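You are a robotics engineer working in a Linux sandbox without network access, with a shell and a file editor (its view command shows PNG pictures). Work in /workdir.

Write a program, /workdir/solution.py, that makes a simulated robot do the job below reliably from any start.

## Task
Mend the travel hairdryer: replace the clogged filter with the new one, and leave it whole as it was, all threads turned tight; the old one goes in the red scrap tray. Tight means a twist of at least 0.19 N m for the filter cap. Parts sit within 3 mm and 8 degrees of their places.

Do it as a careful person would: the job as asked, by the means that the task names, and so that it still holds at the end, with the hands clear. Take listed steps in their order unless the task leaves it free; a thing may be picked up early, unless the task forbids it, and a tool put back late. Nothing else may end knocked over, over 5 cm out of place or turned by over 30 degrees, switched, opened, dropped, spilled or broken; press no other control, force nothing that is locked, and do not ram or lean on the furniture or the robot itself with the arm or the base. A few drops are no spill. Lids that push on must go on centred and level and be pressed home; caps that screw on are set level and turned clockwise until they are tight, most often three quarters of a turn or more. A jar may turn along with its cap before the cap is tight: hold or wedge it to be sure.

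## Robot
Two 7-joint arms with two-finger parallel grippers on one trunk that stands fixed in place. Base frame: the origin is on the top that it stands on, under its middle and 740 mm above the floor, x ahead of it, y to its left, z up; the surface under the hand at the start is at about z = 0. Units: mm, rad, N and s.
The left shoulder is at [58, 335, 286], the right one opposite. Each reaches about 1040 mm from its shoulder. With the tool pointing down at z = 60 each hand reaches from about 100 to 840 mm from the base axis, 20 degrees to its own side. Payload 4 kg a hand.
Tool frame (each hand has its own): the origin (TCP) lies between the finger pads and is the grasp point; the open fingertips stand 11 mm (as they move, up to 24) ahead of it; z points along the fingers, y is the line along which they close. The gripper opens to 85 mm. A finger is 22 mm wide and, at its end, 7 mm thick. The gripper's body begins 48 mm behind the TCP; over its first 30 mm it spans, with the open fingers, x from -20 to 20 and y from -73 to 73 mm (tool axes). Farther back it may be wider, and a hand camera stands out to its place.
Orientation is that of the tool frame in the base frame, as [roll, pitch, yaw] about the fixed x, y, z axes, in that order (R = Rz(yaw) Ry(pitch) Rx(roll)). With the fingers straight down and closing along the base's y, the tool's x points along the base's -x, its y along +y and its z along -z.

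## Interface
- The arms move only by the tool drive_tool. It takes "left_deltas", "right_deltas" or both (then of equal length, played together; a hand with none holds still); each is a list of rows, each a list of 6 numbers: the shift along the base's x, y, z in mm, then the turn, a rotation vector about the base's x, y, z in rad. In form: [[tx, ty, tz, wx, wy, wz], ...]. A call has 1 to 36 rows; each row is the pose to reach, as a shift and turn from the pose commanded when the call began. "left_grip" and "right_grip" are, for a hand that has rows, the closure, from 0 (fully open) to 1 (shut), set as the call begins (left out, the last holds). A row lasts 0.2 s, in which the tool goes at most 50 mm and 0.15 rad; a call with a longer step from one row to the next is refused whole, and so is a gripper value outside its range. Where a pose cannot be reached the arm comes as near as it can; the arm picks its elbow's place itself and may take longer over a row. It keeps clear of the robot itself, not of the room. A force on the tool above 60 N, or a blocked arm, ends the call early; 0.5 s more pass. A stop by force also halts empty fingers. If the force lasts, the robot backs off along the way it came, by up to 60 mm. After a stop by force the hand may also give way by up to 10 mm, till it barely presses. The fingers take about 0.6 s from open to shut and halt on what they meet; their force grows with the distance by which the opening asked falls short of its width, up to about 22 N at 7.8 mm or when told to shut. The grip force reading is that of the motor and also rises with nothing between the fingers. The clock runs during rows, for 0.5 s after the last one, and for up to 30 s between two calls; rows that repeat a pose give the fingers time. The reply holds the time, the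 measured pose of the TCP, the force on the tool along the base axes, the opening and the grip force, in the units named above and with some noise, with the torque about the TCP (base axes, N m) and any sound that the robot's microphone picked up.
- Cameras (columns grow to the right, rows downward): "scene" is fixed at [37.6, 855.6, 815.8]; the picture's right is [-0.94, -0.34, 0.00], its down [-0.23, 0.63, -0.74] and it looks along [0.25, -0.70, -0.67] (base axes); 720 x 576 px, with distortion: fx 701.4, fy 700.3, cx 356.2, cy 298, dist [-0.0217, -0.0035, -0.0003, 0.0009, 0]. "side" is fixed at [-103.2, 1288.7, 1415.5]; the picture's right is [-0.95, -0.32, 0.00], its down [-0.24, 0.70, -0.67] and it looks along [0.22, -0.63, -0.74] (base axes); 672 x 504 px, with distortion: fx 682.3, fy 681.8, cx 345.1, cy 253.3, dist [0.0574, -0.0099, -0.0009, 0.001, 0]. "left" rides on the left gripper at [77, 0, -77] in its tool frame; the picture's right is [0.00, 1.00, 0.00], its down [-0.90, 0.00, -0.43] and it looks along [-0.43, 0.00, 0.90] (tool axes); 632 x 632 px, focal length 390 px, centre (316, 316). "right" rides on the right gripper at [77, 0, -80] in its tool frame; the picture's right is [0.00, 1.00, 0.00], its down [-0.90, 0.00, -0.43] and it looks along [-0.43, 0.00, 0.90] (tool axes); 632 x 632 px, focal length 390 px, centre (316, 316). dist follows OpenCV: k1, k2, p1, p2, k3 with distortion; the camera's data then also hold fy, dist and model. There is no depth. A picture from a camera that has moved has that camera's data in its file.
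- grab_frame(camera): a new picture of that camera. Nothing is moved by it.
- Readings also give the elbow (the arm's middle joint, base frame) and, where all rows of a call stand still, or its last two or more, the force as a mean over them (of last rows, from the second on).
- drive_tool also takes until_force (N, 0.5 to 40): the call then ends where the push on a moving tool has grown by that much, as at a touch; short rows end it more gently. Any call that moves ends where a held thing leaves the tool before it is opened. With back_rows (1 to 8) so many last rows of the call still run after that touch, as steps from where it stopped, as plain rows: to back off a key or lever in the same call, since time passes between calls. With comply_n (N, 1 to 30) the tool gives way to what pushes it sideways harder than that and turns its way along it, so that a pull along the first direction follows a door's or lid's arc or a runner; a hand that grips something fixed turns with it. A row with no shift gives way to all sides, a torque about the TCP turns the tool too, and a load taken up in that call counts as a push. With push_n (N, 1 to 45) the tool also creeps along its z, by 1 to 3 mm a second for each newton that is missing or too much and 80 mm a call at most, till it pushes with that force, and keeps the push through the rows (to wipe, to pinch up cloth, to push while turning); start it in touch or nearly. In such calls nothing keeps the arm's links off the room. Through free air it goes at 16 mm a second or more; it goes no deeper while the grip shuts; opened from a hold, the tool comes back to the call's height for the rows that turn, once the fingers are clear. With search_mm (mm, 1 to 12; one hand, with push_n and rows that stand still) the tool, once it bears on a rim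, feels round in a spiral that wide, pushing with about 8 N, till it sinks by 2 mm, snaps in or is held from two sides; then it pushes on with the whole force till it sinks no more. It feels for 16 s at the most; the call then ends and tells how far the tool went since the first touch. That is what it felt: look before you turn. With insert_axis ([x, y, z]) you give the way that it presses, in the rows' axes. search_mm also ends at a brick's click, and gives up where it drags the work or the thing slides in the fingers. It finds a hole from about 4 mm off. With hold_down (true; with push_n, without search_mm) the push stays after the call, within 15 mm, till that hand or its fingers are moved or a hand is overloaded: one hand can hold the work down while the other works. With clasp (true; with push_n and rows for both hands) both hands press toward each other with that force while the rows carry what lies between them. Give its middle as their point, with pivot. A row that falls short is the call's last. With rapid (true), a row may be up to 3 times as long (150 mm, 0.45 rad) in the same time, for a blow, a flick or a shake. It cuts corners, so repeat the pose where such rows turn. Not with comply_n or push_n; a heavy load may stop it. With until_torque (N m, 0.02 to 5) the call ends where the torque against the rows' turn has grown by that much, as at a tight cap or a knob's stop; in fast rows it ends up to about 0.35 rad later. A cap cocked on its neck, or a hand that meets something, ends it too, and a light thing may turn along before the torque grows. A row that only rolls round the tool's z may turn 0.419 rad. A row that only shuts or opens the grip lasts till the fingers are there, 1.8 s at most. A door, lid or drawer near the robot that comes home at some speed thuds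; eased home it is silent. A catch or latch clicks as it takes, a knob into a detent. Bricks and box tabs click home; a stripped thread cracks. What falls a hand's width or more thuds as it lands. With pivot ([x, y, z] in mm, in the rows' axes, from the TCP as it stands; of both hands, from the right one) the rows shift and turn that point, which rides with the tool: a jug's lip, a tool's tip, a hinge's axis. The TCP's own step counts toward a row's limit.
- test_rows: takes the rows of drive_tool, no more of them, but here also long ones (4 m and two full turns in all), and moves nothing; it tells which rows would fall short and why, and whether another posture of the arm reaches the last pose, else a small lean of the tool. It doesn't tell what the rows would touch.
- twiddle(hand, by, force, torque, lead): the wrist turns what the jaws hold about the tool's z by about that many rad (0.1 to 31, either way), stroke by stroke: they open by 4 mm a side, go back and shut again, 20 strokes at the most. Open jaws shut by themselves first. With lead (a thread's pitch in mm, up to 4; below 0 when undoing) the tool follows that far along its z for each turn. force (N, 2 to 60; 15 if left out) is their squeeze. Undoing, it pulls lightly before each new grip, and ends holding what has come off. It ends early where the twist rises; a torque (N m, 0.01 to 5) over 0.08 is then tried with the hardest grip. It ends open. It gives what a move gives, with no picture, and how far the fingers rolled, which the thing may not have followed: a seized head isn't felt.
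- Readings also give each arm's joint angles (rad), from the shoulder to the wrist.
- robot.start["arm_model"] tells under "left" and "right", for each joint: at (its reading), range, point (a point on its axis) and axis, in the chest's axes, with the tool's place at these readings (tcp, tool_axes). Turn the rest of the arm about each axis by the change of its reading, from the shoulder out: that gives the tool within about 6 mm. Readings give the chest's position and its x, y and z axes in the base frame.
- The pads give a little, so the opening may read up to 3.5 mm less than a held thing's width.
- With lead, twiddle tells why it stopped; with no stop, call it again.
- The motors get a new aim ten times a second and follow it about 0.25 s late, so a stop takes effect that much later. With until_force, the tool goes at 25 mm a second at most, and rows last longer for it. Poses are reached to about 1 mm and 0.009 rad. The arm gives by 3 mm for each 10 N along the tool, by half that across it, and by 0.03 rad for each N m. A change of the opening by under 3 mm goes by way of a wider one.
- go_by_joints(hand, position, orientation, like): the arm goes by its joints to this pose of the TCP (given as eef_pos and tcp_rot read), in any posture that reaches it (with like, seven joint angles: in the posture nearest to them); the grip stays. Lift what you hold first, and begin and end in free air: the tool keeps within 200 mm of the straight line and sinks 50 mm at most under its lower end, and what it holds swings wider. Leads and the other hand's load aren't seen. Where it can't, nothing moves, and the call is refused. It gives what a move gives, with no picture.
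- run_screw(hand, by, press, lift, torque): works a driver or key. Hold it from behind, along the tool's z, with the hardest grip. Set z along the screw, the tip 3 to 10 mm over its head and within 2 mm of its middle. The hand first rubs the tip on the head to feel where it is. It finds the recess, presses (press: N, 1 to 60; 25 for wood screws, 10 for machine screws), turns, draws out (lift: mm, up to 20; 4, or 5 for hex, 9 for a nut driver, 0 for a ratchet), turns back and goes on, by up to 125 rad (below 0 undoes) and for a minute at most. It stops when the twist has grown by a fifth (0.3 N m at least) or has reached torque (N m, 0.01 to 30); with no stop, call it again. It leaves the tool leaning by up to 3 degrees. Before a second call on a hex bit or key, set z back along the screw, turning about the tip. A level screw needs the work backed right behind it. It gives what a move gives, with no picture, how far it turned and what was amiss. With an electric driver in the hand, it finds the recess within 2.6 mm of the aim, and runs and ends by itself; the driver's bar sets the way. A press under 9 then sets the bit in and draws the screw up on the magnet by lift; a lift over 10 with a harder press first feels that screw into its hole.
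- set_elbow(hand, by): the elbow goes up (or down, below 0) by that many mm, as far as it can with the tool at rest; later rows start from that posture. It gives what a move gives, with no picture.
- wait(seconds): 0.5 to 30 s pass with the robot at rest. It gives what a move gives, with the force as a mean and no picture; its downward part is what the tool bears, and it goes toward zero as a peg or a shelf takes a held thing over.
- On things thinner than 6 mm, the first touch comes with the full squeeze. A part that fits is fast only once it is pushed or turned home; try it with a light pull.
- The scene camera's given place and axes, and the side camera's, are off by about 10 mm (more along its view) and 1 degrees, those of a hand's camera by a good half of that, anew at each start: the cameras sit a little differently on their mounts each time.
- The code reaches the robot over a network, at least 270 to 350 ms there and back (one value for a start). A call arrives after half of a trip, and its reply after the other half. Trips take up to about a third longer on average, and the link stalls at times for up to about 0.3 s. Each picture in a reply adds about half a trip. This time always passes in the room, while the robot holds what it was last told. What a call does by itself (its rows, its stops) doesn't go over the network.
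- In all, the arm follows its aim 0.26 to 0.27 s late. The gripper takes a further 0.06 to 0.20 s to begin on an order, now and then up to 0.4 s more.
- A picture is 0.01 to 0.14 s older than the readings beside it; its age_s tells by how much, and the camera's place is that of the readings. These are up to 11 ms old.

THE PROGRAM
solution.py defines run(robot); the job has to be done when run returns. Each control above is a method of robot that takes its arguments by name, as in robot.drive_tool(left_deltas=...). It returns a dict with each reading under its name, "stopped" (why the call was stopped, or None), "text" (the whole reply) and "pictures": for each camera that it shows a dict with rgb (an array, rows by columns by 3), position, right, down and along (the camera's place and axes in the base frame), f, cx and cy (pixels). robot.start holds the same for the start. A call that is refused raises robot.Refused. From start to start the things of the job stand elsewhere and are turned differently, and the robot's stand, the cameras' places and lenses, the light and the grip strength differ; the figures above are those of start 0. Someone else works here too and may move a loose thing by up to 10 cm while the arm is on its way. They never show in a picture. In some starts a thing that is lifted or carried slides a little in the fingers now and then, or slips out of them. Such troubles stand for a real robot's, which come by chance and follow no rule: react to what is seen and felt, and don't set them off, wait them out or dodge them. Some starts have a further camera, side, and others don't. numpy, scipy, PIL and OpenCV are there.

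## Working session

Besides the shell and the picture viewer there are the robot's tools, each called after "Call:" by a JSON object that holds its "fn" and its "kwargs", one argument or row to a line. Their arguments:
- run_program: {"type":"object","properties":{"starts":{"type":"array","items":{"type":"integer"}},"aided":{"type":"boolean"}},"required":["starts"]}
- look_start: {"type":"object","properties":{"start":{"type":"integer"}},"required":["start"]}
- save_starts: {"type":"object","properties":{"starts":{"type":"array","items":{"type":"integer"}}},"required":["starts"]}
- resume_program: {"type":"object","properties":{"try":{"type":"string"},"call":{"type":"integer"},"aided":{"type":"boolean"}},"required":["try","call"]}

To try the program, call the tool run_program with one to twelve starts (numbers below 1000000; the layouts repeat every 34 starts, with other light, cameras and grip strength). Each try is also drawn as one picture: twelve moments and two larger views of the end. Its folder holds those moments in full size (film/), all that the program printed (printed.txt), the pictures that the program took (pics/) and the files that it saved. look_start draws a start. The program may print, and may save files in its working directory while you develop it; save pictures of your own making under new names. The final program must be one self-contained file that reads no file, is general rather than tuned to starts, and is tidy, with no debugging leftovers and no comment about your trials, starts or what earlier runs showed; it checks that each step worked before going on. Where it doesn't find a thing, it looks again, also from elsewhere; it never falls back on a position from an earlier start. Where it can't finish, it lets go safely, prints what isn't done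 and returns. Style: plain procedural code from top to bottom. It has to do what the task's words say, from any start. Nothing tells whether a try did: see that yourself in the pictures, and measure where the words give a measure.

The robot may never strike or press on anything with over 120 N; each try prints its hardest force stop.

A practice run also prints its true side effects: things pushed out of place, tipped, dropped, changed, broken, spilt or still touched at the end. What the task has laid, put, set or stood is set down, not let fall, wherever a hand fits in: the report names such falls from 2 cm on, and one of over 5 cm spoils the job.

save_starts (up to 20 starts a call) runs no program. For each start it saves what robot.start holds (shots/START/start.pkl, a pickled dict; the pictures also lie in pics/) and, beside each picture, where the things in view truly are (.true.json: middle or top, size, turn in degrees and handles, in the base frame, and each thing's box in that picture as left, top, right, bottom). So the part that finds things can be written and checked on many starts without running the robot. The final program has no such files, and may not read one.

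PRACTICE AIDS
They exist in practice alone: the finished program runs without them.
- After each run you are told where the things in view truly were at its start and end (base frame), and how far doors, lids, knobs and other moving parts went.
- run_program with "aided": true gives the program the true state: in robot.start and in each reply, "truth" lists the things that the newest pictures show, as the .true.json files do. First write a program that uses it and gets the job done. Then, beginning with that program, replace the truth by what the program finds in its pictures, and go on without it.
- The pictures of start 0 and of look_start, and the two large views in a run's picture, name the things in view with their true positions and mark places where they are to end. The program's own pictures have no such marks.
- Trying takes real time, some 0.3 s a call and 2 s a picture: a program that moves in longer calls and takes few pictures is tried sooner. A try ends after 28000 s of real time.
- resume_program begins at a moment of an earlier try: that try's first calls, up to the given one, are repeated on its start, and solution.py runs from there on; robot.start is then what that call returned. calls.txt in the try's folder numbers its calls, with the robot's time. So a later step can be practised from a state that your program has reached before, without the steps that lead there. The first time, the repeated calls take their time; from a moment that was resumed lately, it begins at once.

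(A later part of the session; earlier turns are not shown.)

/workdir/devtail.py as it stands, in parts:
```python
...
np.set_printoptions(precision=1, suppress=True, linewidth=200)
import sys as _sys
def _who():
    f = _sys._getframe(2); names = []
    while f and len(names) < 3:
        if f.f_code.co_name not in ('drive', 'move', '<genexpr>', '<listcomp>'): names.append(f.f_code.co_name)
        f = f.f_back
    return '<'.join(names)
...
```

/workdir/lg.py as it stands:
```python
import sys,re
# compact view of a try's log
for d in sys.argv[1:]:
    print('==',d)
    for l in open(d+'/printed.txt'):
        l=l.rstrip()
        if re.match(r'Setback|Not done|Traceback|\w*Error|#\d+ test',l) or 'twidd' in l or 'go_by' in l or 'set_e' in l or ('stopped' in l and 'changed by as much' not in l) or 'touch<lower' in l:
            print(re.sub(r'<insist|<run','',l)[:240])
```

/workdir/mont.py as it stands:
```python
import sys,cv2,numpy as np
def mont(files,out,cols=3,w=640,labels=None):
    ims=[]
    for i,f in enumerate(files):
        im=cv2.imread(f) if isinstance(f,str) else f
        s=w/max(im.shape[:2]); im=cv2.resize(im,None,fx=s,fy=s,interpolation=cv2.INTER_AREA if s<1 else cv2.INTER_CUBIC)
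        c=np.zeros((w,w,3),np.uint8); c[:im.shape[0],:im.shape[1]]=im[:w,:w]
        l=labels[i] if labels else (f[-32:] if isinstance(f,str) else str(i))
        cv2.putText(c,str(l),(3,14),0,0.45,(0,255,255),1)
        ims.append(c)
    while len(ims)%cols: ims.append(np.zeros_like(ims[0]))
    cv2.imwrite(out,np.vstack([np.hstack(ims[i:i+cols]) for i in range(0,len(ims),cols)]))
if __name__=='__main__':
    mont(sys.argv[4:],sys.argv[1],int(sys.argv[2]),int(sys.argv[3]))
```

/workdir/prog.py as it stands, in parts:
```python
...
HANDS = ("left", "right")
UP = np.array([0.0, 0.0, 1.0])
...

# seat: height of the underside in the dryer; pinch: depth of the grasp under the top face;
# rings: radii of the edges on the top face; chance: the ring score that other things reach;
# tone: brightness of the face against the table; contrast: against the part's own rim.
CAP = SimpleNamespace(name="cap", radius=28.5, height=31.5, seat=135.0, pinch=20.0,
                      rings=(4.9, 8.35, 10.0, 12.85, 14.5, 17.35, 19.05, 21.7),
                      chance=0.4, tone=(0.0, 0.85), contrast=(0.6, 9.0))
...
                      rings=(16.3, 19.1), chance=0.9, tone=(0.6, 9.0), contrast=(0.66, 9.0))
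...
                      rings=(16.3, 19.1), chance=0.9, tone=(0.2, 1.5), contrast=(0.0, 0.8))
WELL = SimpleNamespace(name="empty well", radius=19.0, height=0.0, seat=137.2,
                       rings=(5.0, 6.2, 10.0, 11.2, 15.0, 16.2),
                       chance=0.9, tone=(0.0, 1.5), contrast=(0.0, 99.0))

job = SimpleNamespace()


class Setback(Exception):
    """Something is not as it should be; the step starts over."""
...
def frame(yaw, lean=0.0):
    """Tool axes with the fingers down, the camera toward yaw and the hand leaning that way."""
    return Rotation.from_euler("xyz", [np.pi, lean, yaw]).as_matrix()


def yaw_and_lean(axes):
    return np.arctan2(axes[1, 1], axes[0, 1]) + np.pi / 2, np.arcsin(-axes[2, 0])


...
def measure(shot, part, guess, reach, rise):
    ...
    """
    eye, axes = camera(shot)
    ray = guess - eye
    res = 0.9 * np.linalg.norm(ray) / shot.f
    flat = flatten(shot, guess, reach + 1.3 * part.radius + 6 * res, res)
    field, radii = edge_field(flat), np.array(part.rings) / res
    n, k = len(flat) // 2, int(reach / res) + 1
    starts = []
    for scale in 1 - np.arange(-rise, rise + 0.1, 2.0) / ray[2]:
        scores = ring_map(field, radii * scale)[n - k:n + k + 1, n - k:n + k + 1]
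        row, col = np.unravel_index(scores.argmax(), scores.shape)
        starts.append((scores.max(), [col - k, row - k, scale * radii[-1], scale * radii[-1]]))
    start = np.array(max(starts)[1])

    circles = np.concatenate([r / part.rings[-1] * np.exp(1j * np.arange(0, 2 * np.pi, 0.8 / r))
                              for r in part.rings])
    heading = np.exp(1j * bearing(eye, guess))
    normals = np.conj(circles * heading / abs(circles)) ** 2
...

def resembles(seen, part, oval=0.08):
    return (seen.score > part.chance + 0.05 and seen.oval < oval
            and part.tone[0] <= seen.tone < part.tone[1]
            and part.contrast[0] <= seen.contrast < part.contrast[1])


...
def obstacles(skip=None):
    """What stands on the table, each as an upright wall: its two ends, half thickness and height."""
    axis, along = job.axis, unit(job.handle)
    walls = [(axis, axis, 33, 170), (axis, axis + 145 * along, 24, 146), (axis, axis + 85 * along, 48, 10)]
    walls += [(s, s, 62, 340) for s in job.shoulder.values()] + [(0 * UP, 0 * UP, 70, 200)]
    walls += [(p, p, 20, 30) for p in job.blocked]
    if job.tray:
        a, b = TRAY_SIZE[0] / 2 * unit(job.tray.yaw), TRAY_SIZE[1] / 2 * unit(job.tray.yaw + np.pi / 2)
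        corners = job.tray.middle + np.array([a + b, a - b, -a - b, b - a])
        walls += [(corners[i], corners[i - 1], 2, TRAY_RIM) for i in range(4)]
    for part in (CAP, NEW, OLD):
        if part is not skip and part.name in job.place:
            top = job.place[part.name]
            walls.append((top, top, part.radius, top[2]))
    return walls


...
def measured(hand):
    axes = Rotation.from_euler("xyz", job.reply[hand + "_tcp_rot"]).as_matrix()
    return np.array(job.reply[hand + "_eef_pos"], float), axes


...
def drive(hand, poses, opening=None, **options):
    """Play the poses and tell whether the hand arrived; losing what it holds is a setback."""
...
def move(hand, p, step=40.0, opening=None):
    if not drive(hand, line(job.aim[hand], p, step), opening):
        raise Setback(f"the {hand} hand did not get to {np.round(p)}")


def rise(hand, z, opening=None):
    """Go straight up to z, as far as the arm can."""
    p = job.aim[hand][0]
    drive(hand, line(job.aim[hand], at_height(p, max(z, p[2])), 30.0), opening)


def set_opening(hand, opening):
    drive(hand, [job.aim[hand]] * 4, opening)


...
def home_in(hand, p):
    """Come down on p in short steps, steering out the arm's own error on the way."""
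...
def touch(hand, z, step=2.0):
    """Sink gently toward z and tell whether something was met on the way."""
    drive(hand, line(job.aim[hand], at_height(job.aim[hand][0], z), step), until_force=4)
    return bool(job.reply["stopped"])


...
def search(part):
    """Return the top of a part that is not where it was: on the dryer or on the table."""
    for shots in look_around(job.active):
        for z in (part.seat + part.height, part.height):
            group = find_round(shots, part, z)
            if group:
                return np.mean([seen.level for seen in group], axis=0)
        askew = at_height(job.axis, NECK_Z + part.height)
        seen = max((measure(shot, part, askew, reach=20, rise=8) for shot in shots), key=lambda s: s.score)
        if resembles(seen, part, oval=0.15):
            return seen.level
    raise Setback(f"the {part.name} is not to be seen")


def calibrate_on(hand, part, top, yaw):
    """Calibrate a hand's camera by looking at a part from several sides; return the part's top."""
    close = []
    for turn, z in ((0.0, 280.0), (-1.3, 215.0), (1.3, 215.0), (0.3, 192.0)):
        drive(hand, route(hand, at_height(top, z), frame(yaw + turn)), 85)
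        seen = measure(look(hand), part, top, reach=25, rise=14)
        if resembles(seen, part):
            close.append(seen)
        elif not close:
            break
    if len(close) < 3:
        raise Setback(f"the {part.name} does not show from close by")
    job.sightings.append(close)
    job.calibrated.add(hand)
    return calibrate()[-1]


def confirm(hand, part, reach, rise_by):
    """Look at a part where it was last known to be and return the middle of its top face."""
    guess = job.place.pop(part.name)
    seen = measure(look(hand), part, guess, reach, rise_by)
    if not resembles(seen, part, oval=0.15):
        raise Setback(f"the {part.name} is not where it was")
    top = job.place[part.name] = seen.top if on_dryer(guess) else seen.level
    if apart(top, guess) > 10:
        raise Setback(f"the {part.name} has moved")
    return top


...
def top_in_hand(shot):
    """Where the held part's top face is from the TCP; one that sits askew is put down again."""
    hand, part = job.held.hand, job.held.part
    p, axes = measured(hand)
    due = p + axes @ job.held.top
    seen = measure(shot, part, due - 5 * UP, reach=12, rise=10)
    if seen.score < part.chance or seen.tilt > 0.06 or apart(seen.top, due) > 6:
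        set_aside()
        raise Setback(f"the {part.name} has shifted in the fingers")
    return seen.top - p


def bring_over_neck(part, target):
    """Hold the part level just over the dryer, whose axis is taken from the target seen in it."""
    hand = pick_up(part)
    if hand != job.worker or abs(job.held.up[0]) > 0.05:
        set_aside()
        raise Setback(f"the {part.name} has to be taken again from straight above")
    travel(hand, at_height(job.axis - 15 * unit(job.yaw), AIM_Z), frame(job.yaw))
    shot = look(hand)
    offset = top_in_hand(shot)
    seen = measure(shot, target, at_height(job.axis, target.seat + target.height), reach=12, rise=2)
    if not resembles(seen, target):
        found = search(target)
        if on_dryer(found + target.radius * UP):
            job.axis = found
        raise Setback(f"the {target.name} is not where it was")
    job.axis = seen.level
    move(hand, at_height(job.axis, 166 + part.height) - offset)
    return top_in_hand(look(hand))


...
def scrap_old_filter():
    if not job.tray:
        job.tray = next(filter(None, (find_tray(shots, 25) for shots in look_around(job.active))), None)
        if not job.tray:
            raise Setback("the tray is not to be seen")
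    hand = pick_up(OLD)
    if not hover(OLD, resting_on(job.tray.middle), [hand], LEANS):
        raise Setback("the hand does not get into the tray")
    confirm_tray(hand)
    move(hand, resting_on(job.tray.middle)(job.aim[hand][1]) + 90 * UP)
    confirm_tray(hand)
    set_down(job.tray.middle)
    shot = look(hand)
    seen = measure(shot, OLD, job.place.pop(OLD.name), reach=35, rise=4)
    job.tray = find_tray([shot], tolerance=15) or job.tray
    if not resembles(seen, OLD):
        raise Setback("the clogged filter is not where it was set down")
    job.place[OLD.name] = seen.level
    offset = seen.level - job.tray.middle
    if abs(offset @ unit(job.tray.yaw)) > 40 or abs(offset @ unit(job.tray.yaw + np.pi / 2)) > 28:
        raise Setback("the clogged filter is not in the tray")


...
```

```bash
cd /workdir && python3 - <<'EOF'
s=open('prog.py').read()
def rep(a,b,n=1):
    global s
    assert s.count(a)==n,(a,s.count(a))
    s=s.replace(a,b)
rep('''    for scale in 1 - np.arange(-rise, rise + 0.1, 2.0) / ray[2]:
''','''    spread = rise / -ray[2]
    for scale in np.linspace(1 - spread, 1 + spread, 2 * int(np.ceil(spread * radii[-1])) + 1):
''')
rep('''def resembles(seen, part, oval=0.08):
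    return (seen.score > part.chance + 0.05 and seen.oval < oval
''','''def shows(seen, part):
    """Whether the part is where it is expected, be it in shadow or partly hidden."""
    return seen.score > part.faintest and seen.oval < 0.15


def resembles(seen, part):
    """Whether something found anywhere looks like this part and no other."""
    return (seen.score > part.chance + 0.05 and seen.oval < 0.08
''')
rep("if resembles(seen, part, oval=0.15):\n            return seen.level","if shows(seen, part) and seen.score > part.chance:\n            return seen.level")
rep("if not resembles(seen, part, oval=0.15):","if not shows(seen, part):",2)
rep("        if resembles(seen, part):\n            close.append","        if shows(seen, part):\n            close.append")
rep("if not resembles(seen, target):","if not shows(seen, target):")
rep("if not resembles(seen, OLD):","if not shows(seen, OLD):")
rep("if seen.score < part.chance or seen.tilt","if not shows(seen, part) or seen.tilt")
a=s.index('# seat: height'); b=s.index('job = SimpleNamespace()')
s=s[:a]+'''# seat: height of the underside in the dryer; pinch: depth of the grasp under the top face;
# rings: radii of the edges on the top face; chance: the ring score that other things reach;
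# faintest: the part's own score in poor light; tone: brightness of the face against the table;
# contrast: its brightness against the part's own rim.
CAP = SimpleNamespace(name="cap", radius=28.5, height=31.5, seat=135.0, pinch=20.0,
                      rings=(4.9, 8.35, 10.0, 12.85, 14.5, 17.35, 19.05, 21.7),
                      chance=0.4, faintest=0.45, tone=(0.0, 0.85), contrast=(0.6, 9.0))
NEW = SimpleNamespace(name="new filter", radius=19.0, height=22.0, seat=138.0, pinch=7.5,
                      rings=(16.3, 19.1),
                      chance=0.9, faintest=0.75, tone=(0.6, 9.0), contrast=(0.66, 9.0))
OLD = SimpleNamespace(name="clogged filter", radius=19.0, height=22.0, seat=138.0, pinch=7.5,
                      rings=(16.3, 19.1),
                      chance=0.9, faintest=0.75, tone=(0.2, 1.5), contrast=(0.0, 0.8))
WELL = SimpleNamespace(name="empty well", radius=19.0, height=0.0, seat=137.2,
                       rings=(5.0, 6.2, 10.0, 11.2, 15.0, 16.2),
                       chance=0.9, faintest=0.75, tone=(0.0, 1.5), contrast=(0.0, 99.0))

'''+s[b:]
rep("[(0 * UP, 0 * UP, 70, 200)]","[(0 * UP, 0 * UP, 70, 1000)]")
open('prog.py','w').write(s)
EOF
cat prog.py > solution.py; cat >> solution.py <<'EOF'


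def run(robot):
    job.robot, job.reply, job.held = robot, robot.start, None
    job.aim = {h: measured(h) for h in HANDS}
    h = "right"
    move(h, np.array([203.6, 302.8, 200.0]))
    home_in(h, np.array([203.6, 302.8, 190.0]))
    touch(h, 161.5, 4)
    set_opening(h, 0)
    p, axes = job.aim[h]
    yaw = yaw_and_lean(axes)[0]
    def show():
        r = job.reply
        print(round(r[h+"_tcp_rot"][2], 3), r[h+"_moment"], r[h+"_wrist_force"], r[h+"_gripper_width"], r[h+"_grasp_force"], r["stopped"], [l for l in r["text"].split("\n") if "sound" in l])
    show()
    for d in [-0.01, -0.02, -0.03, -0.04, -0.05, 0, 0.01, 0.02, 0.03, 0.04, 0.06, 0.08, 0.1, 0.15, 0.2, 0.3, 0.4, 0.5, 0.6]:
        drive(h, [(p, frame(yaw + d))] * 4)
        print(d, end=" "); show()
        if job.reply[h+"_moment"][2] > 0.42 and d < 0: print("high")
    set_opening(h, 85)
    rise(h, 250)
EOF
```

```text
(no output)
```

Call:
{"fn": "resume_program", "kwargs": {
  "try": "011_start4",
  "call": 159
}}

```text
start 4: the program ran to its end; ended at 433 s after 30 calls; force stops 0; side effects: none; picture: runs/012_start4/film.png
truly, at the start (base frame, mm): new filter middle [328.0, 190.0, 11.0], turned 65.0 degrees; filter cap middle [203.0, 303.0, 151.0], turned 0.0 degrees; clogged filter middle [203.0, 303.0, 149.0], turned 0.0 degrees; scrap tray top [153.0, 185.0, 4.0], turned -99.0 degrees; dryer leaflet middle [525.0, 192.0, 133.0], turned -91.0 degrees; long pin row middle [265.0, -17.0, 14.0], turned -94.0 degrees; long pin row middle [265.0, -62.0, 14.0], turned -90.0 degrees; short pin row middle [265.0, -107.0, 14.0], turned -86.0 degrees; long pin row middle [182.0, -37.0, 14.0], turned -94.0 degrees; long pin row middle [265.0, -152.0, 14.0], turned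 -94.0 degrees; travel dryer middle [268.0, 303.0, 77.0], turned 0.0 degrees; short pin row middle [265.0, -197.0, 14.0], turned -90.0 degrees; red scrap tray middle [153.0, 185.0, 13.0], turned -99.0 degrees; brush body middle [182.0, -197.0, 7.0], turned -90.0 degrees; hairbrush leaflet middle [581.0, -267.0, 133.0], turned -90.0 degrees
truly, at the end (base frame, mm): new filter middle [202.0, 302.0, 149.0], turned 121.0 degrees; filter cap middle [203.0, 303.0, 151.0], turned -89.0 degrees; clogged filter middle [154.0, 185.0, 15.0], turned -43.0 degrees; scrap tray top [153.0, 185.0, 4.0], turned -99.0 degrees; travel dryer middle [268.0, 304.0, 77.0], turned 1.0 degrees; red scrap tray middle [153.0, 185.0, 13.0], turned -99.0 degrees; dryer leaflet middle [525.0, 192.0, 133.0], turned -91.0 degrees; long pin row middle [265.0, -17.0, 14.0], turned -94.0 degrees; long pin row middle [182.0, -37.0, 14.0], turned -94.0 degrees; long pin row middle [265.0, -62.0, 14.0], turned -90.0 degrees
1.403 [0.03, 0.01, -0.01] [-0.6, 0.2, 0.2] 56.8 36.5 None []
-0.01 1.393 [0.14, -0.06, 0.18] [1.5, 1.4, -0.6] 56.8 36.7 None []
-0.02 1.384 [0.11, 0.02, 0.15] [-0.6, 2.2, 0.1] 56.8 36.1 None []
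-0.03 1.375 [0.04, 0.0, 0.1] [0.2, 1.6, 0.2] 56.8 37.0 None []
-0.04 1.368 [0.07, -0.05, 0.1] [-1.0, 3.2, 1.1] 56.8 37.2 None []
-0.05 1.365 [0.11, -0.02, 0.3] [1.1, 4.0, -0.1] 56.8 37.0 None []
0 1.4 [-0.01, -0.03, 0.0] [-1.3, 0.6, -0.1] 56.8 36.3 None []
0.01 1.407 [-0.17, -0.04, -0.07] [0.0, -1.8, 2.6] 56.8 37.0 None []
0.02 1.415 [-0.01, 0.0, -0.08] [0.2, -0.3, 0.2] 56.8 36.1 None []
0.03 1.424 [-0.07, -0.05, -0.16] [-0.6, -1.8, 0.5] 56.8 36.6 None []
0.04 1.434 [0.02, -0.02, -0.29] [-1.7, -3.2, 0.5] 56.8 37.1 None []
0.06 1.452 [-0.08, 0.02, -0.33] [-0.9, -3.0, 0.4] 56.8 36.3 None []
0.08 1.468 [-0.01, -0.03, -0.34] [-0.5, -3.7, 0.8] 56.8 36.5 None []
0.1 1.489 [0.01, 0.0, -0.35] [-0.6, -3.7, 1.0] 56.8 36.7 None []
0.15 1.54 [0.0, 0.04, -0.33] [-1.5, -3.1, 0.9] 56.8 37.0 None []
0.2 1.593 [-0.07, 0.06, -0.27] [-1.5, -3.7, 0.5] 56.8 36.5 None []
0.3 1.698 [-0.03, 0.01, -0.19] [-1.9, -2.2, 1.8] 56.8 36.5 None []
0.4 1.799 [-0.03, -0.06, -0.15] [-0.6, -2.3, 1.1] 56.8 36.6 None []
0.5 1.901 [0.02, 0.0, 0.01] [-0.3, -0.2, -0.4] 56.8 36.6 None []
0.6 1.997 [0.0, -0.08, -0.07] [1.0, -1.0, 0.2] 56.8 36.8 None []
```

```bash
cd /workdir && python3 - <<'EOF'
s=open('devtail.py').read()
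s=s.replace("import sys as _sys\n","""import sys as _sys
_print = print
def print(*a):
    with open('log.txt', 'a') as f: _print(*a, file=f)
    if str(a[0]).startswith(('Setback', 'Not done')): _print(*a)
""")
open('devtail.py','w').write(s)
s=open('lg.py').read().replace("printed.txt","log.txt")
open('lg.py','w').write(s)
EOF
cat prog.py devtail.py > solution.py && python3 -c "import solution"
```

```text
(no output)
```

Call:
{"fn": "run_program", "kwargs": {
  "starts": [1,2,5,6,7,8,9,10,12,13,14,15]
}}

```text
start 1: the program ran to its end; ended at 343 s after 132 calls; force stops 0; side effects: none; picture: runs/013_start1/film.png
truly, at the start (base frame, mm): new filter middle [165.0, 219.0, 11.0], turned 170.0 degrees; filter cap middle [203.0, 303.0, 151.0], turned 0.0 degrees; clogged filter middle [203.0, 303.0, 149.0], turned 0.0 degrees; scrap tray top [175.0, 101.0, 4.0], turned -87.0 degrees; dryer leaflet middle [508.0, 188.0, 133.0], turned -88.0 degrees; long pin row middle [265.0, -17.0, 14.0], turned -94.0 degrees; long pin row middle [265.0, -62.0, 14.0], turned -90.0 degrees; travel dryer middle [268.0, 303.0, 77.0], turned 0.0 degrees; short pin row middle [265.0, -107.0, 14.0], turned -86.0 degrees; red scrap tray middle [175.0, 101.0, 13.0], turned -87.0 degrees; long pin row middle [182.0, -37.0, 14.0], turned -94.0 degrees; long pin row middle [265.0, -152.0, 14.0], turned -94.0 degrees; short pin row middle [265.0, -197.0, 14.0], turned -90.0 degrees; brush body middle [182.0, -197.0, 7.0], turned -90.0 degrees; long pin row middle [265.0, -242.0, 14.0], turned -86.0 degrees; hairbrush leaflet middle [581.0, -267.0, 133.0], turned -90.0 degrees
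truly, at the end (base frame, mm): new filter middle [203.0, 303.0, 149.0], turned -165.0 degrees; filter cap middle [203.0, 303.0, 151.0], turned 68.0 degrees; clogged filter middle [173.0, 103.0, 15.0], turned -42.0 degrees; scrap tray top [175.0, 101.0, 4.0], turned -87.0 degrees; travel dryer middle [268.0, 303.0, 77.0], turned 0.0 degrees; red scrap tray middle [175.0, 101.0, 13.0], turned -87.0 degrees; dryer leaflet middle [508.0, 188.0, 133.0], turned -88.0 degrees; long pin row middle [265.0, -17.0, 14.0], turned -94.0 degrees; long pin row middle [182.0, -37.0, 14.0], turned -94.0 degrees
Setback: the cap is not where it was

start 2: the program ran to its end; ended at 346 s after 120 calls; force stops 0; side effects: none; picture: runs/013_start2/film.png
truly, at the start (base frame, mm): new filter middle [347.0, 215.0, 11.0], turned -56.0 degrees; filter cap middle [253.0, 303.0, 151.0], turned 0.0 degrees; clogged filter middle [253.0, 303.0, 149.0], turned 0.0 degrees; scrap tray top [218.0, 134.0, 4.0], turned -82.0 degrees; long pin row middle [315.0, -17.0, 14.0], turned -94.0 degrees; long pin row middle [315.0, -62.0, 14.0], turned -90.0 degrees; travel dryer middle [318.0, 303.0, 77.0], turned 0.0 degrees; short pin row middle [315.0, -107.0, 14.0], turned -86.0 degrees; long pin row middle [232.0, -37.0, 14.0], turned -94.0 degrees; red scrap tray middle [218.0, 134.0, 13.0], turned -82.0 degrees; dryer leaflet middle [633.0, 189.0, 133.0], turned -90.0 degrees; long pin row middle [315.0, -152.0, 14.0], turned -94.0 degrees; short pin row middle [315.0, -197.0, 14.0], turned -90.0 degrees; brush body middle [232.0, -197.0, 7.0], turned -90.0 degrees
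truly, at the end (base frame, mm): new filter middle [253.0, 303.0, 149.0], turned 88.0 degrees; filter cap middle [253.0, 303.0, 151.0], turned 98.0 degrees; clogged filter middle [216.0, 133.0, 15.0], turned -61.0 degrees; scrap tray top [218.0, 134.0, 4.0], turned -82.0 degrees; travel dryer middle [318.0, 303.0, 77.0], turned 0.0 degrees; red scrap tray middle [218.0, 134.0, 13.0], turned -82.0 degrees; long pin row middle [315.0, -17.0, 14.0], turned -94.0 degrees; long pin row middle [232.0, -37.0, 14.0], turned -94.0 degrees; dryer leaflet middle [633.0, 189.0, 133.0], turned -90.0 degrees

start 5: the program ran to its end; ended at 313 s after 135 calls; force stops 0; side effects: none; picture: runs/013_start5/film.png
truly, at the start (base frame, mm): new filter middle [64.0, 586.0, 11.0], turned -123.0 degrees; filter cap middle [153.0, 553.0, 151.0], turned 0.0 degrees; clogged filter middle [153.0, 553.0, 149.0], turned 0.0 degrees; scrap tray top [204.0, 422.0, 4.0], turned -159.0 degrees; hairbrush leaflet middle [531.0, -17.0, 133.0], turned -90.0 degrees; travel dryer middle [218.0, 553.0, 77.0], turned 0.0 degrees; long pin row middle [215.0, 8.0, 14.0], turned -86.0 degrees; short pin row middle [215.0, 53.0, 14.0], turned -90.0 degrees; long pin row middle [215.0, 98.0, 14.0], turned -94.0 degrees; brush grip middle [213.0, -85.0, 9.0], turned -85.0 degrees; short pin row middle [215.0, 143.0, 14.0], turned -86.0 degrees
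truly, at the end (base frame, mm): new filter middle [64.0, 586.0, 11.0], turned -123.0 degrees; filter cap middle [303.0, 262.0, 16.0], turned -172.0 degrees; clogged filter middle [303.0, 462.0, 11.0], turned -7.0 degrees; scrap tray top [204.0, 422.0, 4.0], turned -159.0 degrees; travel dryer middle [219.0, 554.0, 77.0], turned 2.0 degrees; dryer leaflet middle [531.0, 433.0, 133.0], turned -90.0 degrees; red scrap tray middle [204.0, 422.0, 13.0], turned -159.0 degrees; long pin row middle [215.0, 233.0, 14.0], turned -94.0 degrees; long pin row middle [215.0, 188.0, 14.0], turned -90.0 degrees; long pin row middle [132.0, 213.0, 14.0], turned -94.0 degrees; peg block middle [207.0, -192.0, 10.0], turned -90.0 degrees; short pin row middle [215.0, 143.0, 14.0], turned -86.0 degrees
Setback: the tray is not where it was
Setback: the tray is not where it was
Setback: the tray is not where it was
Setback: the tray is not where it was
Setback: the tray is not where it was
Setback: the tray is not where it was
Setback: the tray is not where it was
Setback: the tray is not where it was
Not done: put the clogged filter in the tray
Not done: fit the new filter
Not done: screw the cap on tight

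start 6: the program ran to its end; ended at 322 s after 120 calls; force stops 0; side effects: none; picture: runs/013_start6/film.png
truly, at the start (base frame, mm): new filter middle [330.0, 428.0, 11.0], turned -6.0 degrees; filter cap middle [153.0, 553.0, 151.0], turned 0.0 degrees; clogged filter middle [153.0, 553.0, 149.0], turned 0.0 degrees; scrap tray top [200.0, 403.0, 4.0], turned -96.0 degrees; travel dryer middle [218.0, 553.0, 77.0], turned 0.0 degrees; hairbrush leaflet middle [531.0, -17.0, 133.0], turned -90.0 degrees; long pin row middle [215.0, 8.0, 14.0], turned -86.0 degrees; short pin row middle [215.0, 53.0, 14.0], turned -90.0 degrees; long pin row middle [215.0, 98.0, 14.0], turned -94.0 degrees; brush grip middle [213.0, -85.0, 9.0], turned -85.0 degrees; short pin row middle [215.0, 143.0, 14.0], turned -86.0 degrees; long pin row middle [215.0, 188.0, 14.0], turned -90.0 degrees; brush body middle [132.0, 53.0, 7.0], turned -90.0 degrees; long pin row middle [215.0, 233.0, 14.0], turned -94.0 degrees; red scrap tray middle [200.0, 403.0, 13.0], turned -96.0 degrees; peg block middle [207.0, -192.0, 10.0], turned -90.0 degrees
truly, at the end (base frame, mm): new filter middle [154.0, 552.0, 149.0], turned 40.0 degrees; filter cap middle [154.0, 553.0, 151.0], turned -72.0 degrees; clogged filter middle [204.0, 402.0, 15.0], turned -66.0 degrees; scrap tray top [200.0, 403.0, 4.0], turned -96.0 degrees; travel dryer middle [219.0, 553.0, 77.0], turned 0.0 degrees; red scrap tray middle [200.0, 403.0, 13.0], turned -96.0 degrees; dryer leaflet middle [513.0, 436.0, 133.0], turned -92.0 degrees; peg block middle [207.0, -192.0, 10.0], turned -90.0 degrees; long pin row middle [215.0, 233.0, 14.0], turned -94.0 degrees; long pin row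 middle [132.0, 213.0, 14.0], turned -94.0 degrees

start 7: the program ran to its end; ended at 406 s after 168 calls; force stops 0; side effects: none; picture: runs/013_start7/film.png
truly, at the start (base frame, mm): new filter middle [334.0, 229.0, 11.0], turned -91.0 degrees; filter cap middle [203.0, 303.0, 151.0], turned 0.0 degrees; clogged filter middle [203.0, 303.0, 149.0], turned 0.0 degrees; scrap tray top [178.0, 127.0, 4.0], turned -79.0 degrees; long pin row middle [265.0, -17.0, 14.0], turned -94.0 degrees; long pin row middle [265.0, -62.0, 14.0], turned -90.0 degrees; travel dryer middle [268.0, 303.0, 77.0], turned 0.0 degrees; short pin row middle [265.0, -107.0, 14.0], turned -86.0 degrees; dryer leaflet middle [582.0, 189.0, 133.0], turned -90.0 degrees; long pin row middle [265.0, -152.0, 14.0], turned -94.0 degrees; long pin row middle [182.0, -37.0, 14.0], turned -94.0 degrees; short pin row middle [265.0, -197.0, 14.0], turned -90.0 degrees; red scrap tray middle [178.0, 127.0, 13.0], turned -79.0 degrees; hairbrush leaflet middle [581.0, -267.0, 133.0], turned -90.0 degrees; brush body middle [182.0, -197.0, 7.0], turned -90.0 degrees; long pin row middle [265.0, -242.0, 14.0], turned -86.0 degrees
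truly, at the end (base frame, mm): new filter middle [205.0, 303.0, 149.0], turned -25.0 degrees; filter cap middle [204.0, 303.0, 151.0], turned 2.0 degrees; clogged filter middle [177.0, 127.0, 15.0], turned -11.0 degrees; scrap tray top [178.0, 127.0, 4.0], turned -79.0 degrees; travel dryer middle [269.0, 304.0, 77.0], turned 1.0 degrees; red scrap tray middle [178.0, 127.0, 13.0], turned -79.0 degrees; long pin row middle [265.0, -17.0, 14.0], turned -94.0 degrees; dryer leaflet middle [582.0, 189.0, 133.0], turned -90.0 degrees; long pin row middle [182.0, -37.0, 14.0], turned -94.0 degrees
Setback: the new filter has to be taken again from straight above

start 8: the program ran to its end; ended at 421 s after 128 calls; force stops 0; side effects: none; picture: runs/013_start8/film.png
truly, at the start (base frame, mm): new filter middle [333.0, 185.0, 11.0], turned -98.0 degrees; filter cap middle [203.0, 303.0, 151.0], turned 0.0 degrees; clogged filter middle [203.0, 303.0, 149.0], turned 0.0 degrees; scrap tray top [210.0, 138.0, 4.0], turned -104.0 degrees; long pin row middle [265.0, -17.0, 14.0], turned -94.0 degrees; long pin row middle [265.0, -62.0, 14.0], turned -90.0 degrees; dryer leaflet middle [575.0, 174.0, 133.0], turned -88.0 degrees; short pin row middle [265.0, -107.0, 14.0], turned -86.0 degrees; red scrap tray middle [210.0, 138.0, 13.0], turned -104.0 degrees; long pin row middle [182.0, -37.0, 14.0], turned -94.0 degrees; travel dryer middle [268.0, 303.0, 77.0], turned 0.0 degrees; long pin row middle [265.0, -152.0, 14.0], turned -94.0 degrees; short pin row middle [265.0, -197.0, 14.0], turned -90.0 degrees; brush body middle [182.0, -197.0, 7.0], turned -90.0 degrees; long pin row middle [265.0, -242.0, 14.0], turned -86.0 degrees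; hairbrush leaflet middle [581.0, -267.0, 133.0], turned -90.0 degrees
truly, at the end (base frame, mm): new filter middle [202.0, 303.0, 149.0], turned -156.0 degrees; filter cap middle [202.0, 303.0, 151.0], turned -142.0 degrees; clogged filter middle [212.0, 138.0, 15.0], turned 121.0 degrees; scrap tray top [210.0, 138.0, 4.0], turned -104.0 degrees; travel dryer middle [267.0, 303.0, 77.0], turned 0.0 degrees; red scrap tray middle [210.0, 138.0, 13.0], turned -104.0 degrees; long pin row middle [265.0, -17.0, 14.0], turned -94.0 degrees; dryer leaflet middle [575.0, 174.0, 133.0], turned -88.0 degrees; long pin row middle [182.0, -37.0, 14.0], turned -94.0 degrees
Setback: the new filter is not where it was

start 9: the program ran to its end; ended at 419 s after 153 calls; force stops 0; side effects: none; picture: runs/013_start9/film.png
truly, at the start (base frame, mm): new filter middle [301.0, 376.0, 11.0], turned -95.0 degrees; filter cap middle [203.0, 303.0, 151.0], turned 0.0 degrees; clogged filter middle [203.0, 303.0, 149.0], turned 0.0 degrees; scrap tray top [230.0, 184.0, 4.0], turned 113.0 degrees; long pin row middle [265.0, -17.0, 14.0], turned -94.0 degrees; dryer leaflet middle [569.0, 181.0, 133.0], turned -87.0 degrees; long pin row middle [265.0, -62.0, 14.0], turned -90.0 degrees; travel dryer middle [268.0, 303.0, 77.0], turned 0.0 degrees; short pin row middle [265.0, -107.0, 14.0], turned -86.0 degrees; long pin row middle [182.0, -37.0, 14.0], turned -94.0 degrees; long pin row middle [265.0, -152.0, 14.0], turned -94.0 degrees; red scrap tray middle [230.0, 184.0, 13.0], turned 113.0 degrees; short pin row middle [265.0, -197.0, 14.0], turned -90.0 degrees; brush body middle [182.0, -197.0, 7.0], turned -90.0 degrees; hairbrush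 leaflet middle [581.0, -267.0, 133.0], turned -90.0 degrees; long pin row middle [265.0, -242.0, 14.0], turned -86.0 degrees
truly, at the end (base frame, mm): new filter middle [204.0, 304.0, 149.0], turned 101.0 degrees; filter cap middle [204.0, 304.0, 151.0], turned 48.0 degrees; clogged filter middle [232.0, 183.0, 15.0], turned -15.0 degrees; scrap tray top [230.0, 184.0, 4.0], turned 113.0 degrees; travel dryer middle [269.0, 303.0, 77.0], turned -1.0 degrees; red scrap tray middle [230.0, 184.0, 13.0], turned 113.0 degrees; dryer leaflet middle [569.0, 181.0, 133.0], turned -87.0 degrees; long pin row middle [265.0, -17.0, 14.0], turned -94.0 degrees; long pin row middle [182.0, -37.0, 14.0], turned -94.0 degrees
Setback: the new filter has to be taken again from straight above

start 10: the program ran to its end; ended at 322 s after 112 calls; force stops 0; side effects: none; picture: runs/013_start10/film.png
truly, at the start (base frame, mm): new filter middle [316.0, 215.0, 11.0], turned -120.0 degrees; filter cap middle [203.0, 303.0, 151.0], turned 0.0 degrees; clogged filter middle [203.0, 303.0, 149.0], turned 0.0 degrees; scrap tray top [178.0, 188.0, 4.0], turned -69.0 degrees; dryer leaflet middle [573.0, 178.0, 133.0], turned -91.0 degrees; long pin row middle [265.0, -17.0, 14.0], turned -94.0 degrees; long pin row middle [265.0, -62.0, 14.0], turned -90.0 degrees; travel dryer middle [268.0, 303.0, 77.0], turned 0.0 degrees; short pin row middle [265.0, -107.0, 14.0], turned -86.0 degrees; long pin row middle [182.0, -37.0, 14.0], turned -94.0 degrees; long pin row middle [265.0, -152.0, 14.0], turned -94.0 degrees; red scrap tray middle [178.0, 188.0, 13.0], turned -69.0 degrees; short pin row middle [265.0, -197.0, 14.0], turned -90.0 degrees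; brush body middle [182.0, -197.0, 7.0], turned -90.0 degrees
truly, at the end (base frame, mm): new filter middle [205.0, 303.0, 149.0], turned -8.0 degrees; filter cap middle [204.0, 303.0, 151.0], turned -142.0 degrees; clogged filter middle [176.0, 188.0, 15.0], turned -24.0 degrees; scrap tray top [178.0, 188.0, 4.0], turned -69.0 degrees; travel dryer middle [269.0, 303.0, 77.0], turned 0.0 degrees; red scrap tray middle [178.0, 188.0, 13.0], turned -69.0 degrees; long pin row middle [265.0, -17.0, 14.0], turned -94.0 degrees; dryer leaflet middle [573.0, 178.0, 133.0], turned -91.0 degrees; long pin row middle [182.0, -37.0, 14.0], turned -94.0 degrees

start 12: the program ran to its end; ended at 320 s after 121 calls; force stops 0; side effects: none; picture: runs/013_start12/film.png
truly, at the start (base frame, mm): new filter middle [272.0, 171.0, 11.0], turned -93.0 degrees; filter cap middle [203.0, 303.0, 151.0], turned 0.0 degrees; clogged filter middle [203.0, 303.0, 149.0], turned 0.0 degrees; scrap tray top [141.0, 190.0, 4.0], turned -109.0 degrees; long pin row middle [265.0, -17.0, 14.0], turned -94.0 degrees; long pin row middle [265.0, -62.0, 14.0], turned -90.0 degrees; short pin row middle [265.0, -107.0, 14.0], turned -86.0 degrees; dryer leaflet middle [568.0, 190.0, 133.0], turned -90.0 degrees; long pin row middle [265.0, -152.0, 14.0], turned -94.0 degrees; long pin row middle [182.0, -37.0, 14.0], turned -94.0 degrees; travel dryer middle [268.0, 303.0, 77.0], turned 0.0 degrees; short pin row middle [265.0, -197.0, 14.0], turned -90.0 degrees; brush body middle [182.0, -197.0, 7.0], turned -90.0 degrees; long pin row middle [265.0, -242.0, 14.0], turned -86.0 degrees; hairbrush leaflet middle [581.0, -267.0, 133.0], turned -90.0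 degrees; red scrap tray middle [141.0, 190.0, 13.0], turned -109.0 degrees
truly, at the end (base frame, mm): new filter middle [203.0, 304.0, 149.0], turned -102.0 degrees; filter cap middle [203.0, 304.0, 151.0], turned -130.0 degrees; clogged filter middle [142.0, 190.0, 15.0], turned -36.0 degrees; scrap tray top [142.0, 190.0, 4.0], turned -109.0 degrees; travel dryer middle [268.0, 303.0, 77.0], turned 0.0 degrees; red scrap tray middle [142.0, 190.0, 13.0], turned -109.0 degrees; dryer leaflet middle [568.0, 190.0, 133.0], turned -90.0 degrees; long pin row middle [265.0, -17.0, 14.0], turned -94.0 degrees

start 13: the program ran to its end; ended at 324 s after 125 calls; force stops 0; side effects: none; picture: runs/013_start13/film.png
truly, at the start (base frame, mm): new filter middle [304.0, 165.0, 11.0], turned -124.0 degrees; filter cap middle [203.0, 303.0, 151.0], turned 0.0 degrees; clogged filter middle [203.0, 303.0, 149.0], turned 0.0 degrees; scrap tray top [182.0, 152.0, 4.0], turned -97.0 degrees; dryer leaflet middle [520.0, 175.0, 133.0], turned -91.0 degrees; long pin row middle [265.0, -17.0, 14.0], turned -94.0 degrees; hairbrush leaflet middle [581.0, -267.0, 133.0], turned -90.0 degrees; long pin row middle [265.0, -62.0, 14.0], turned -90.0 degrees; short pin row middle [265.0, -107.0, 14.0], turned -86.0 degrees; long pin row middle [265.0, -152.0, 14.0], turned -94.0 degrees; short pin row middle [265.0, -197.0, 14.0], turned -90.0 degrees
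truly, at the end (base frame, mm): new filter middle [205.0, 303.0, 149.0], turned 139.0 degrees; filter cap middle [204.0, 303.0, 151.0], turned -132.0 degrees; clogged filter middle [181.0, 152.0, 15.0], turned -27.0 degrees; scrap tray top [182.0, 152.0, 4.0], turned -97.0 degrees; travel dryer middle [269.0, 304.0, 77.0], turned 1.0 degrees; red scrap tray middle [182.0, 152.0, 13.0], turned -97.0 degrees; dryer leaflet middle [520.0, 175.0, 133.0], turned -91.0 degrees; long pin row middle [265.0, -17.0, 14.0], turned -94.0 degrees; long pin row middle [182.0, -37.0, 14.0], turned -94.0 degrees

start 14: the program ran to its end; ended at 312 s after 114 calls; force stops 0; side effects: none; picture: runs/013_start14/film.png
truly, at the start (base frame, mm): new filter middle [367.0, 209.0, 11.0], turned -100.0 degrees; filter cap middle [203.0, 303.0, 151.0], turned 0.0 degrees; clogged filter middle [203.0, 303.0, 149.0], turned 0.0 degrees; scrap tray top [166.0, 163.0, 4.0], turned -105.0 degrees; dryer leaflet middle [563.0, 188.0, 133.0], turned -92.0 degrees; long pin row middle [265.0, -17.0, 14.0], turned -94.0 degrees; long pin row middle [265.0, -62.0, 14.0], turned -90.0 degrees; travel dryer middle [268.0, 303.0, 77.0], turned 0.0 degrees; short pin row middle [265.0, -107.0, 14.0], turned -86.0 degrees; long pin row middle [182.0, -37.0, 14.0], turned -94.0 degrees; long pin row middle [265.0, -152.0, 14.0], turned -94.0 degrees; red scrap tray middle [166.0, 163.0, 13.0], turned -105.0 degrees; short pin row middle [265.0, -197.0, 14.0], turned -90.0 degrees; brush body middle [182.0, -197.0, 7.0], turned -90.0 degrees; long pin row middle [265.0, -242.0, 14.0], turned -86.0 degrees; hairbrush leaflet middle [581.0, -267.0, 133.0], turned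 -90.0 degrees
truly, at the end (base frame, mm): new filter middle [204.0, 303.0, 149.0], turned -119.0 degrees; filter cap middle [204.0, 303.0, 151.0], turned -131.0 degrees; clogged filter middle [167.0, 162.0, 15.0], turned -53.0 degrees; scrap tray top [166.0, 163.0, 4.0], turned -105.0 degrees; travel dryer middle [269.0, 303.0, 77.0], turned -1.0 degrees; red scrap tray middle [166.0, 163.0, 13.0], turned -105.0 degrees; dryer leaflet middle [563.0, 188.0, 133.0], turned -92.0 degrees; long pin row middle [265.0, -17.0, 14.0], turned -94.0 degrees; long pin row middle [182.0, -37.0, 14.0], turned -94.0 degrees

start 15: the program ran to its end; ended at 405 s after 162 calls; force stops 0; side effects: none; picture: runs/013_start15/film.png
truly, at the start (base frame, mm): new filter middle [275.0, 433.0, 11.0], turned -16.0 degrees; filter cap middle [153.0, 553.0, 151.0], turned 0.0 degrees; clogged filter middle [153.0, 553.0, 149.0], turned 0.0 degrees; scrap tray top [31.0, 498.0, 4.0], turned 79.0 degrees; travel dryer middle [218.0, 553.0, 77.0], turned 0.0 degrees; hairbrush leaflet middle [531.0, -17.0, 133.0], turned -90.0 degrees; red scrap tray middle [31.0, 498.0, 13.0], turned 79.0 degrees; long pin row middle [215.0, 8.0, 14.0], turned -86.0 degrees; short pin row middle [215.0, 53.0, 14.0], turned -90.0 degrees; long pin row middle [215.0, 98.0, 14.0], turned -94.0 degrees; brush grip middle [213.0, -85.0, 9.0], turned -85.0 degrees; short pin row middle [215.0, 143.0, 14.0], turned -86.0 degrees; long pin row middle [215.0, 188.0, 14.0], turned -90.0 degrees; peg block middle [207.0, -192.0, 10.0], turned -90.0 degrees; brush body middle [132.0, 53.0, 7.0], turned -90.0 degrees; long pin row middle [215.0, 233.0, 14.0], turned -94.0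 degrees
truly, at the end (base frame, mm): new filter middle [153.0, 554.0, 149.0], turned -82.0 degrees; filter cap middle [153.0, 554.0, 151.0], turned -171.0 degrees; clogged filter middle [31.0, 497.0, 15.0], turned -86.0 degrees; scrap tray top [31.0, 498.0, 4.0], turned 79.0 degrees; travel dryer middle [218.0, 553.0, 77.0], turned -1.0 degrees; red scrap tray middle [31.0, 498.0, 13.0], turned 79.0 degrees; dryer leaflet middle [494.0, 439.0, 133.0], turned -89.0 degrees; peg block middle [207.0, -192.0, 10.0], turned -90.0 degrees; long pin row middle [215.0, 233.0, 14.0], turned -94.0 degrees; long pin row middle [132.0, 213.0, 14.0], turned -94.0 degrees
Setback: the new filter has to be taken again from straight above
```

```bash
cd /workdir; grep -n "confirm_tray\|hover<scrap\|Setback" runs/013_start5/log.txt | head -8 | cut -c1-200; grep -n -B6 -A16 "Setback" runs/013_start1/log.txt | cut -c1-190; for s in 7 15; do grep -n -B26 "Setback" runs/013_start$s/log.txt | grep "hover\|test\|new filter" | cut -c1-190; done; ls runs/013_start5/pics | grep png | head -20
```

```text
60:#49 165s drive hover<scrap_old_filter<insist l p[215.0, 410.6, 219.0] r[-0.56, 2.39] w38.3 q[-0.2, 0.2, -0.4, 2.2, 0.4, 1.3, -2.7]  
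61:#50 look left look<confirm_tray<scrap_old_filter
62:Setback: the tray is not where it was
70:#59 182s drive hover<scrap_old_filter<insist l p[215.6, 410.5, 220.2] r[-0.56, 2.4] w38.3 q[-0.0, 0.1, -0.2, 2.2, 0.4, 1.3, -2.7]  
71:#60 look left look<confirm_tray<scrap_old_filter
72:Setback: the tray is not where it was
80:#69 200s drive hover<scrap_old_filter<insist l p[215.6, 410.9, 219.4] r[-0.56, 2.4] w38.3 q[0.1, 0.1, 0.0, 2.2, 0.3, 1.3, -2.7]  
81:#70 look left look<confirm_tray<scrap_old_filter
108-#90 217s drive hover<pick_up<bring_over_neck r p[302.8, 173.3, 221.1] r[-0.0, 2.43] w75.6 q[0.9, 0.7, -0.5, 1.2, 0.3, 1.3, 1.1]  
109-#91 look right look<confirm<pick_up
110-    cap: level[303.3 173.2  31.5] top[303.4 173.2  31.3] score 0.78 tilt 1.1 tone 0.45 contrast 0.96
111-#92 220s drive pick_up<bring_over_neck<screw_cap_on r p[301.7, 174.0, 67.7] r[-0.0, 2.43] w75.6 q[0.9, 0.9, -0.4, 1.4, 0.4, 1.0, 1.0]  
112-#93 look right look<confirm<pick_up
113-    cap: level[299.9 172.   31.5] top[304.6 167.5  21.8] score 0.09 tilt 3.0 tone 0.70 contrast 0.82
114:Setback: the cap is not where it was
115-#94 222s drive set_opening<insist<run r p[301.9, 173.3, 66.8] r[-0.0, 2.43] w85.2 q[0.9, 0.9, -0.4, 1.4, 0.4, 0.9, 1.0]  
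116-#95 224s drive rise<insist<run r p[303.2, 172.8, 222.3] r[-0.0, 2.43] w85.2 q[0.9, 0.7, -0.5, 1.2, 0.3, 1.3, 1.1]  
117-#96 226s drive rise<look_around<search r p[302.3, 175.7, 301.4] r[-0.0, 2.43] w85.2 q[0.9, 0.7, -0.5, 1.0, 0.3, 1.5, 1.1]  
118-#97 look right look<look_around<search
119-#98 231s drive look_around<search<pick_up r p[303.8, 172.6, 260.1] r[0.0, 0.42] w85.2 q[1.1, 0.6, -0.0, 1.1, 0.0, 1.4, -0.7]  
120-#99 look right look<look_around<search
121-#100 235s drive look_around<search<pick_up r p[302.9, 173.6, 259.3] r[-0.01, 1.82] w85.2 q[0.9, 0.7, -0.4, 1.1, 0.2, 1.4, 0.6]  
122-#101 look right look<look_around<search
123-#103 244s drive hover<pick_up<bring_over_neck r p[225.1, 213.8, 220.8] r[0.0, -1.08] w74.9 q[1.4, 0.7, 0.3, 1.2, -0.2, 1.3, -2.2]  
124-#104 look right look<confirm<pick_up
125-    cap: level[224.7 215.4  31.5] top[224.6 215.5  30.9] score 0.98 tilt 0.8 tone 0.47 contrast 0.89
126-#105 246s drive pick_up<bring_over_neck<screw_cap_on r p[224.2, 213.5, 66.2] r[-0.0, -1.08] w74.9 q[1.4, 0.9, 0.3, 1.4, -0.3, 1.0, -2.2]  
127-#106 look right look<confirm<pick_up
128-    cap: level[225.7 214.6  31.5] top[225.9 214.4  31.9] score 1.17 tilt 0.1 tone 0.25 contrast 0.77
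129-#107 248s drive home_in<pick_up<bring_over_neck r p[225.5, 216.0, 62.8] r[-0.0, -1.08] w74.9 q[1.4, 0.9, 0.3, 1.4, -0.3, 1.0, -2.2]  
130-#108 249s drive home_in<pick_up<bring_over_neck r p[226.3, 214.6, 61.6] r[-0.0, -1.08] w74.9 q[1.4, 0.9, 0.3, 1.4, -0.3, 0.9, -2.2]  
93-#81 228s drive hover<pick_up<bring_over_neck r p[333.7, 227.1, 219.4] r[0.28, -1.24] w56.1 q[1.2, 0.7, 0.3, 1.2, -0.5, 1.2, -2.0]  
95-    new filter: level[334.4 230.9  21.9] top[334.9 229.6  25.5] score 1.62 tilt 0.2 tone 2.10 contrast 1.04
98-    new filter: level[333.7 229.9  21.9] top[334.  229.2  22.7] score 1.30 tilt 0.3 tone 1.55 contrast 1.08
109-#95 test (row 25: the arm would meet the robot's body; short by 1.0 mm and 1.728 rad; another posture of the arm reache
110-#97 251s drive hover<set_aside<bring_over_neck r p[315.3, 137.5, 218.5] r[0.28, 0.82] w38.3 q[1.0, 0.8, -0.1, 0.9, -0.0, 1.7, -0.2]  
116:Setback: the new filter has to be taken again from straight above
76-#64 189s drive hover<pick_up<bring_over_neck l p[277.7, 433.4, 220.1] r[-0.14, 2.54] w56.2 q[-2.3, -0.8, -1.2, 2.1, -0.6, 1.4, -1.2]  
77-#65 192s set_e raise_elbow<hover<pick_up l p[277.3, 433.2, 220.4] r[-0.14, 2.54] w56.2 q[-2.4, -0.1, -2.0, 2.1, 0.0, 1.0, -2.1]  ['left hand out of reach, approached as far as the arm can
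79-    new filter: level[275.7 432.7  22. ] top[275.4 432.9  23.4] score 1.75 tilt 0.7 tone 1.74 contrast 1.04
82-    new filter: level[275.2 432.5  22. ] top[275.2 432.6  22.2] score 1.92 tilt 0.2 tone 1.74 contrast 1.14
89-#75 test (row 29: joint 6, 7 at its end (1 is at the shoulder); short by 3.0 mm and 1.606 rad; another posture of the a
90-#77 213s drive hover<set_aside<bring_over_neck l p[301.7, 154.6, 220.0] r[-0.14, -0.37] w38.4 q[-1.5, -0.0, -2.0, 2.2, -0.0, 0.8, -0.2]  
96:Setback: the new filter has to be taken again from straight above
000_left.png
000_right.png
000_scene.png
000_side.png
005_left.png
007_left.png
010_left.png
012_left.png
015_left.png
017_left.png
020_left.png
022_left.png
025_left.png
027_left.png
047_left.png
050_left.png
063_left.png
066_left.png
069_left.png
071_left.png
```

```bash
cd /workdir && grep -n "grab" runs/013_start5/calls.txt | head -16 | cut -c1-80; python3 mont.py my/t5.png 3 500 runs/013_start5/pics/063_left.png runs/013_start5/pics/066_left.png runs/013_start5/pics/069_left.png; cat runs/013_start5/pics/063_left.json
```

```text
3:3 13.8 s grab_frame
5:5 16.6 s grab_frame
7:7 19.6 s grab_frame
9:9 22.4 s grab_frame
11:11 28.9 s grab_frame
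13:13 32.9 s grab_frame
15:15 39.3 s grab_frame
17:17 43.0 s grab_frame
19:19 47.3 s grab_frame
21:21 49.2 s grab_frame
37:37 146.9 s grab_frame
39:39 148.6 s grab_frame
50:50 164.9 s grab_frame
53:53 168.2 s grab_frame
55:55 174.3 s grab_frame
57:57 178.2 s grab_frame
{"position": [199.5, 425.6, 328.2], "right": [0.6804, 0.7328, -0.0043], "down": [0.7276, -0.6762, -0.1157], "along": [-0.0876, 0.0755, -0.9933], "f": 390.2, "cx": 316.0, "cy": 316.0, "age_s": 0.098}
```

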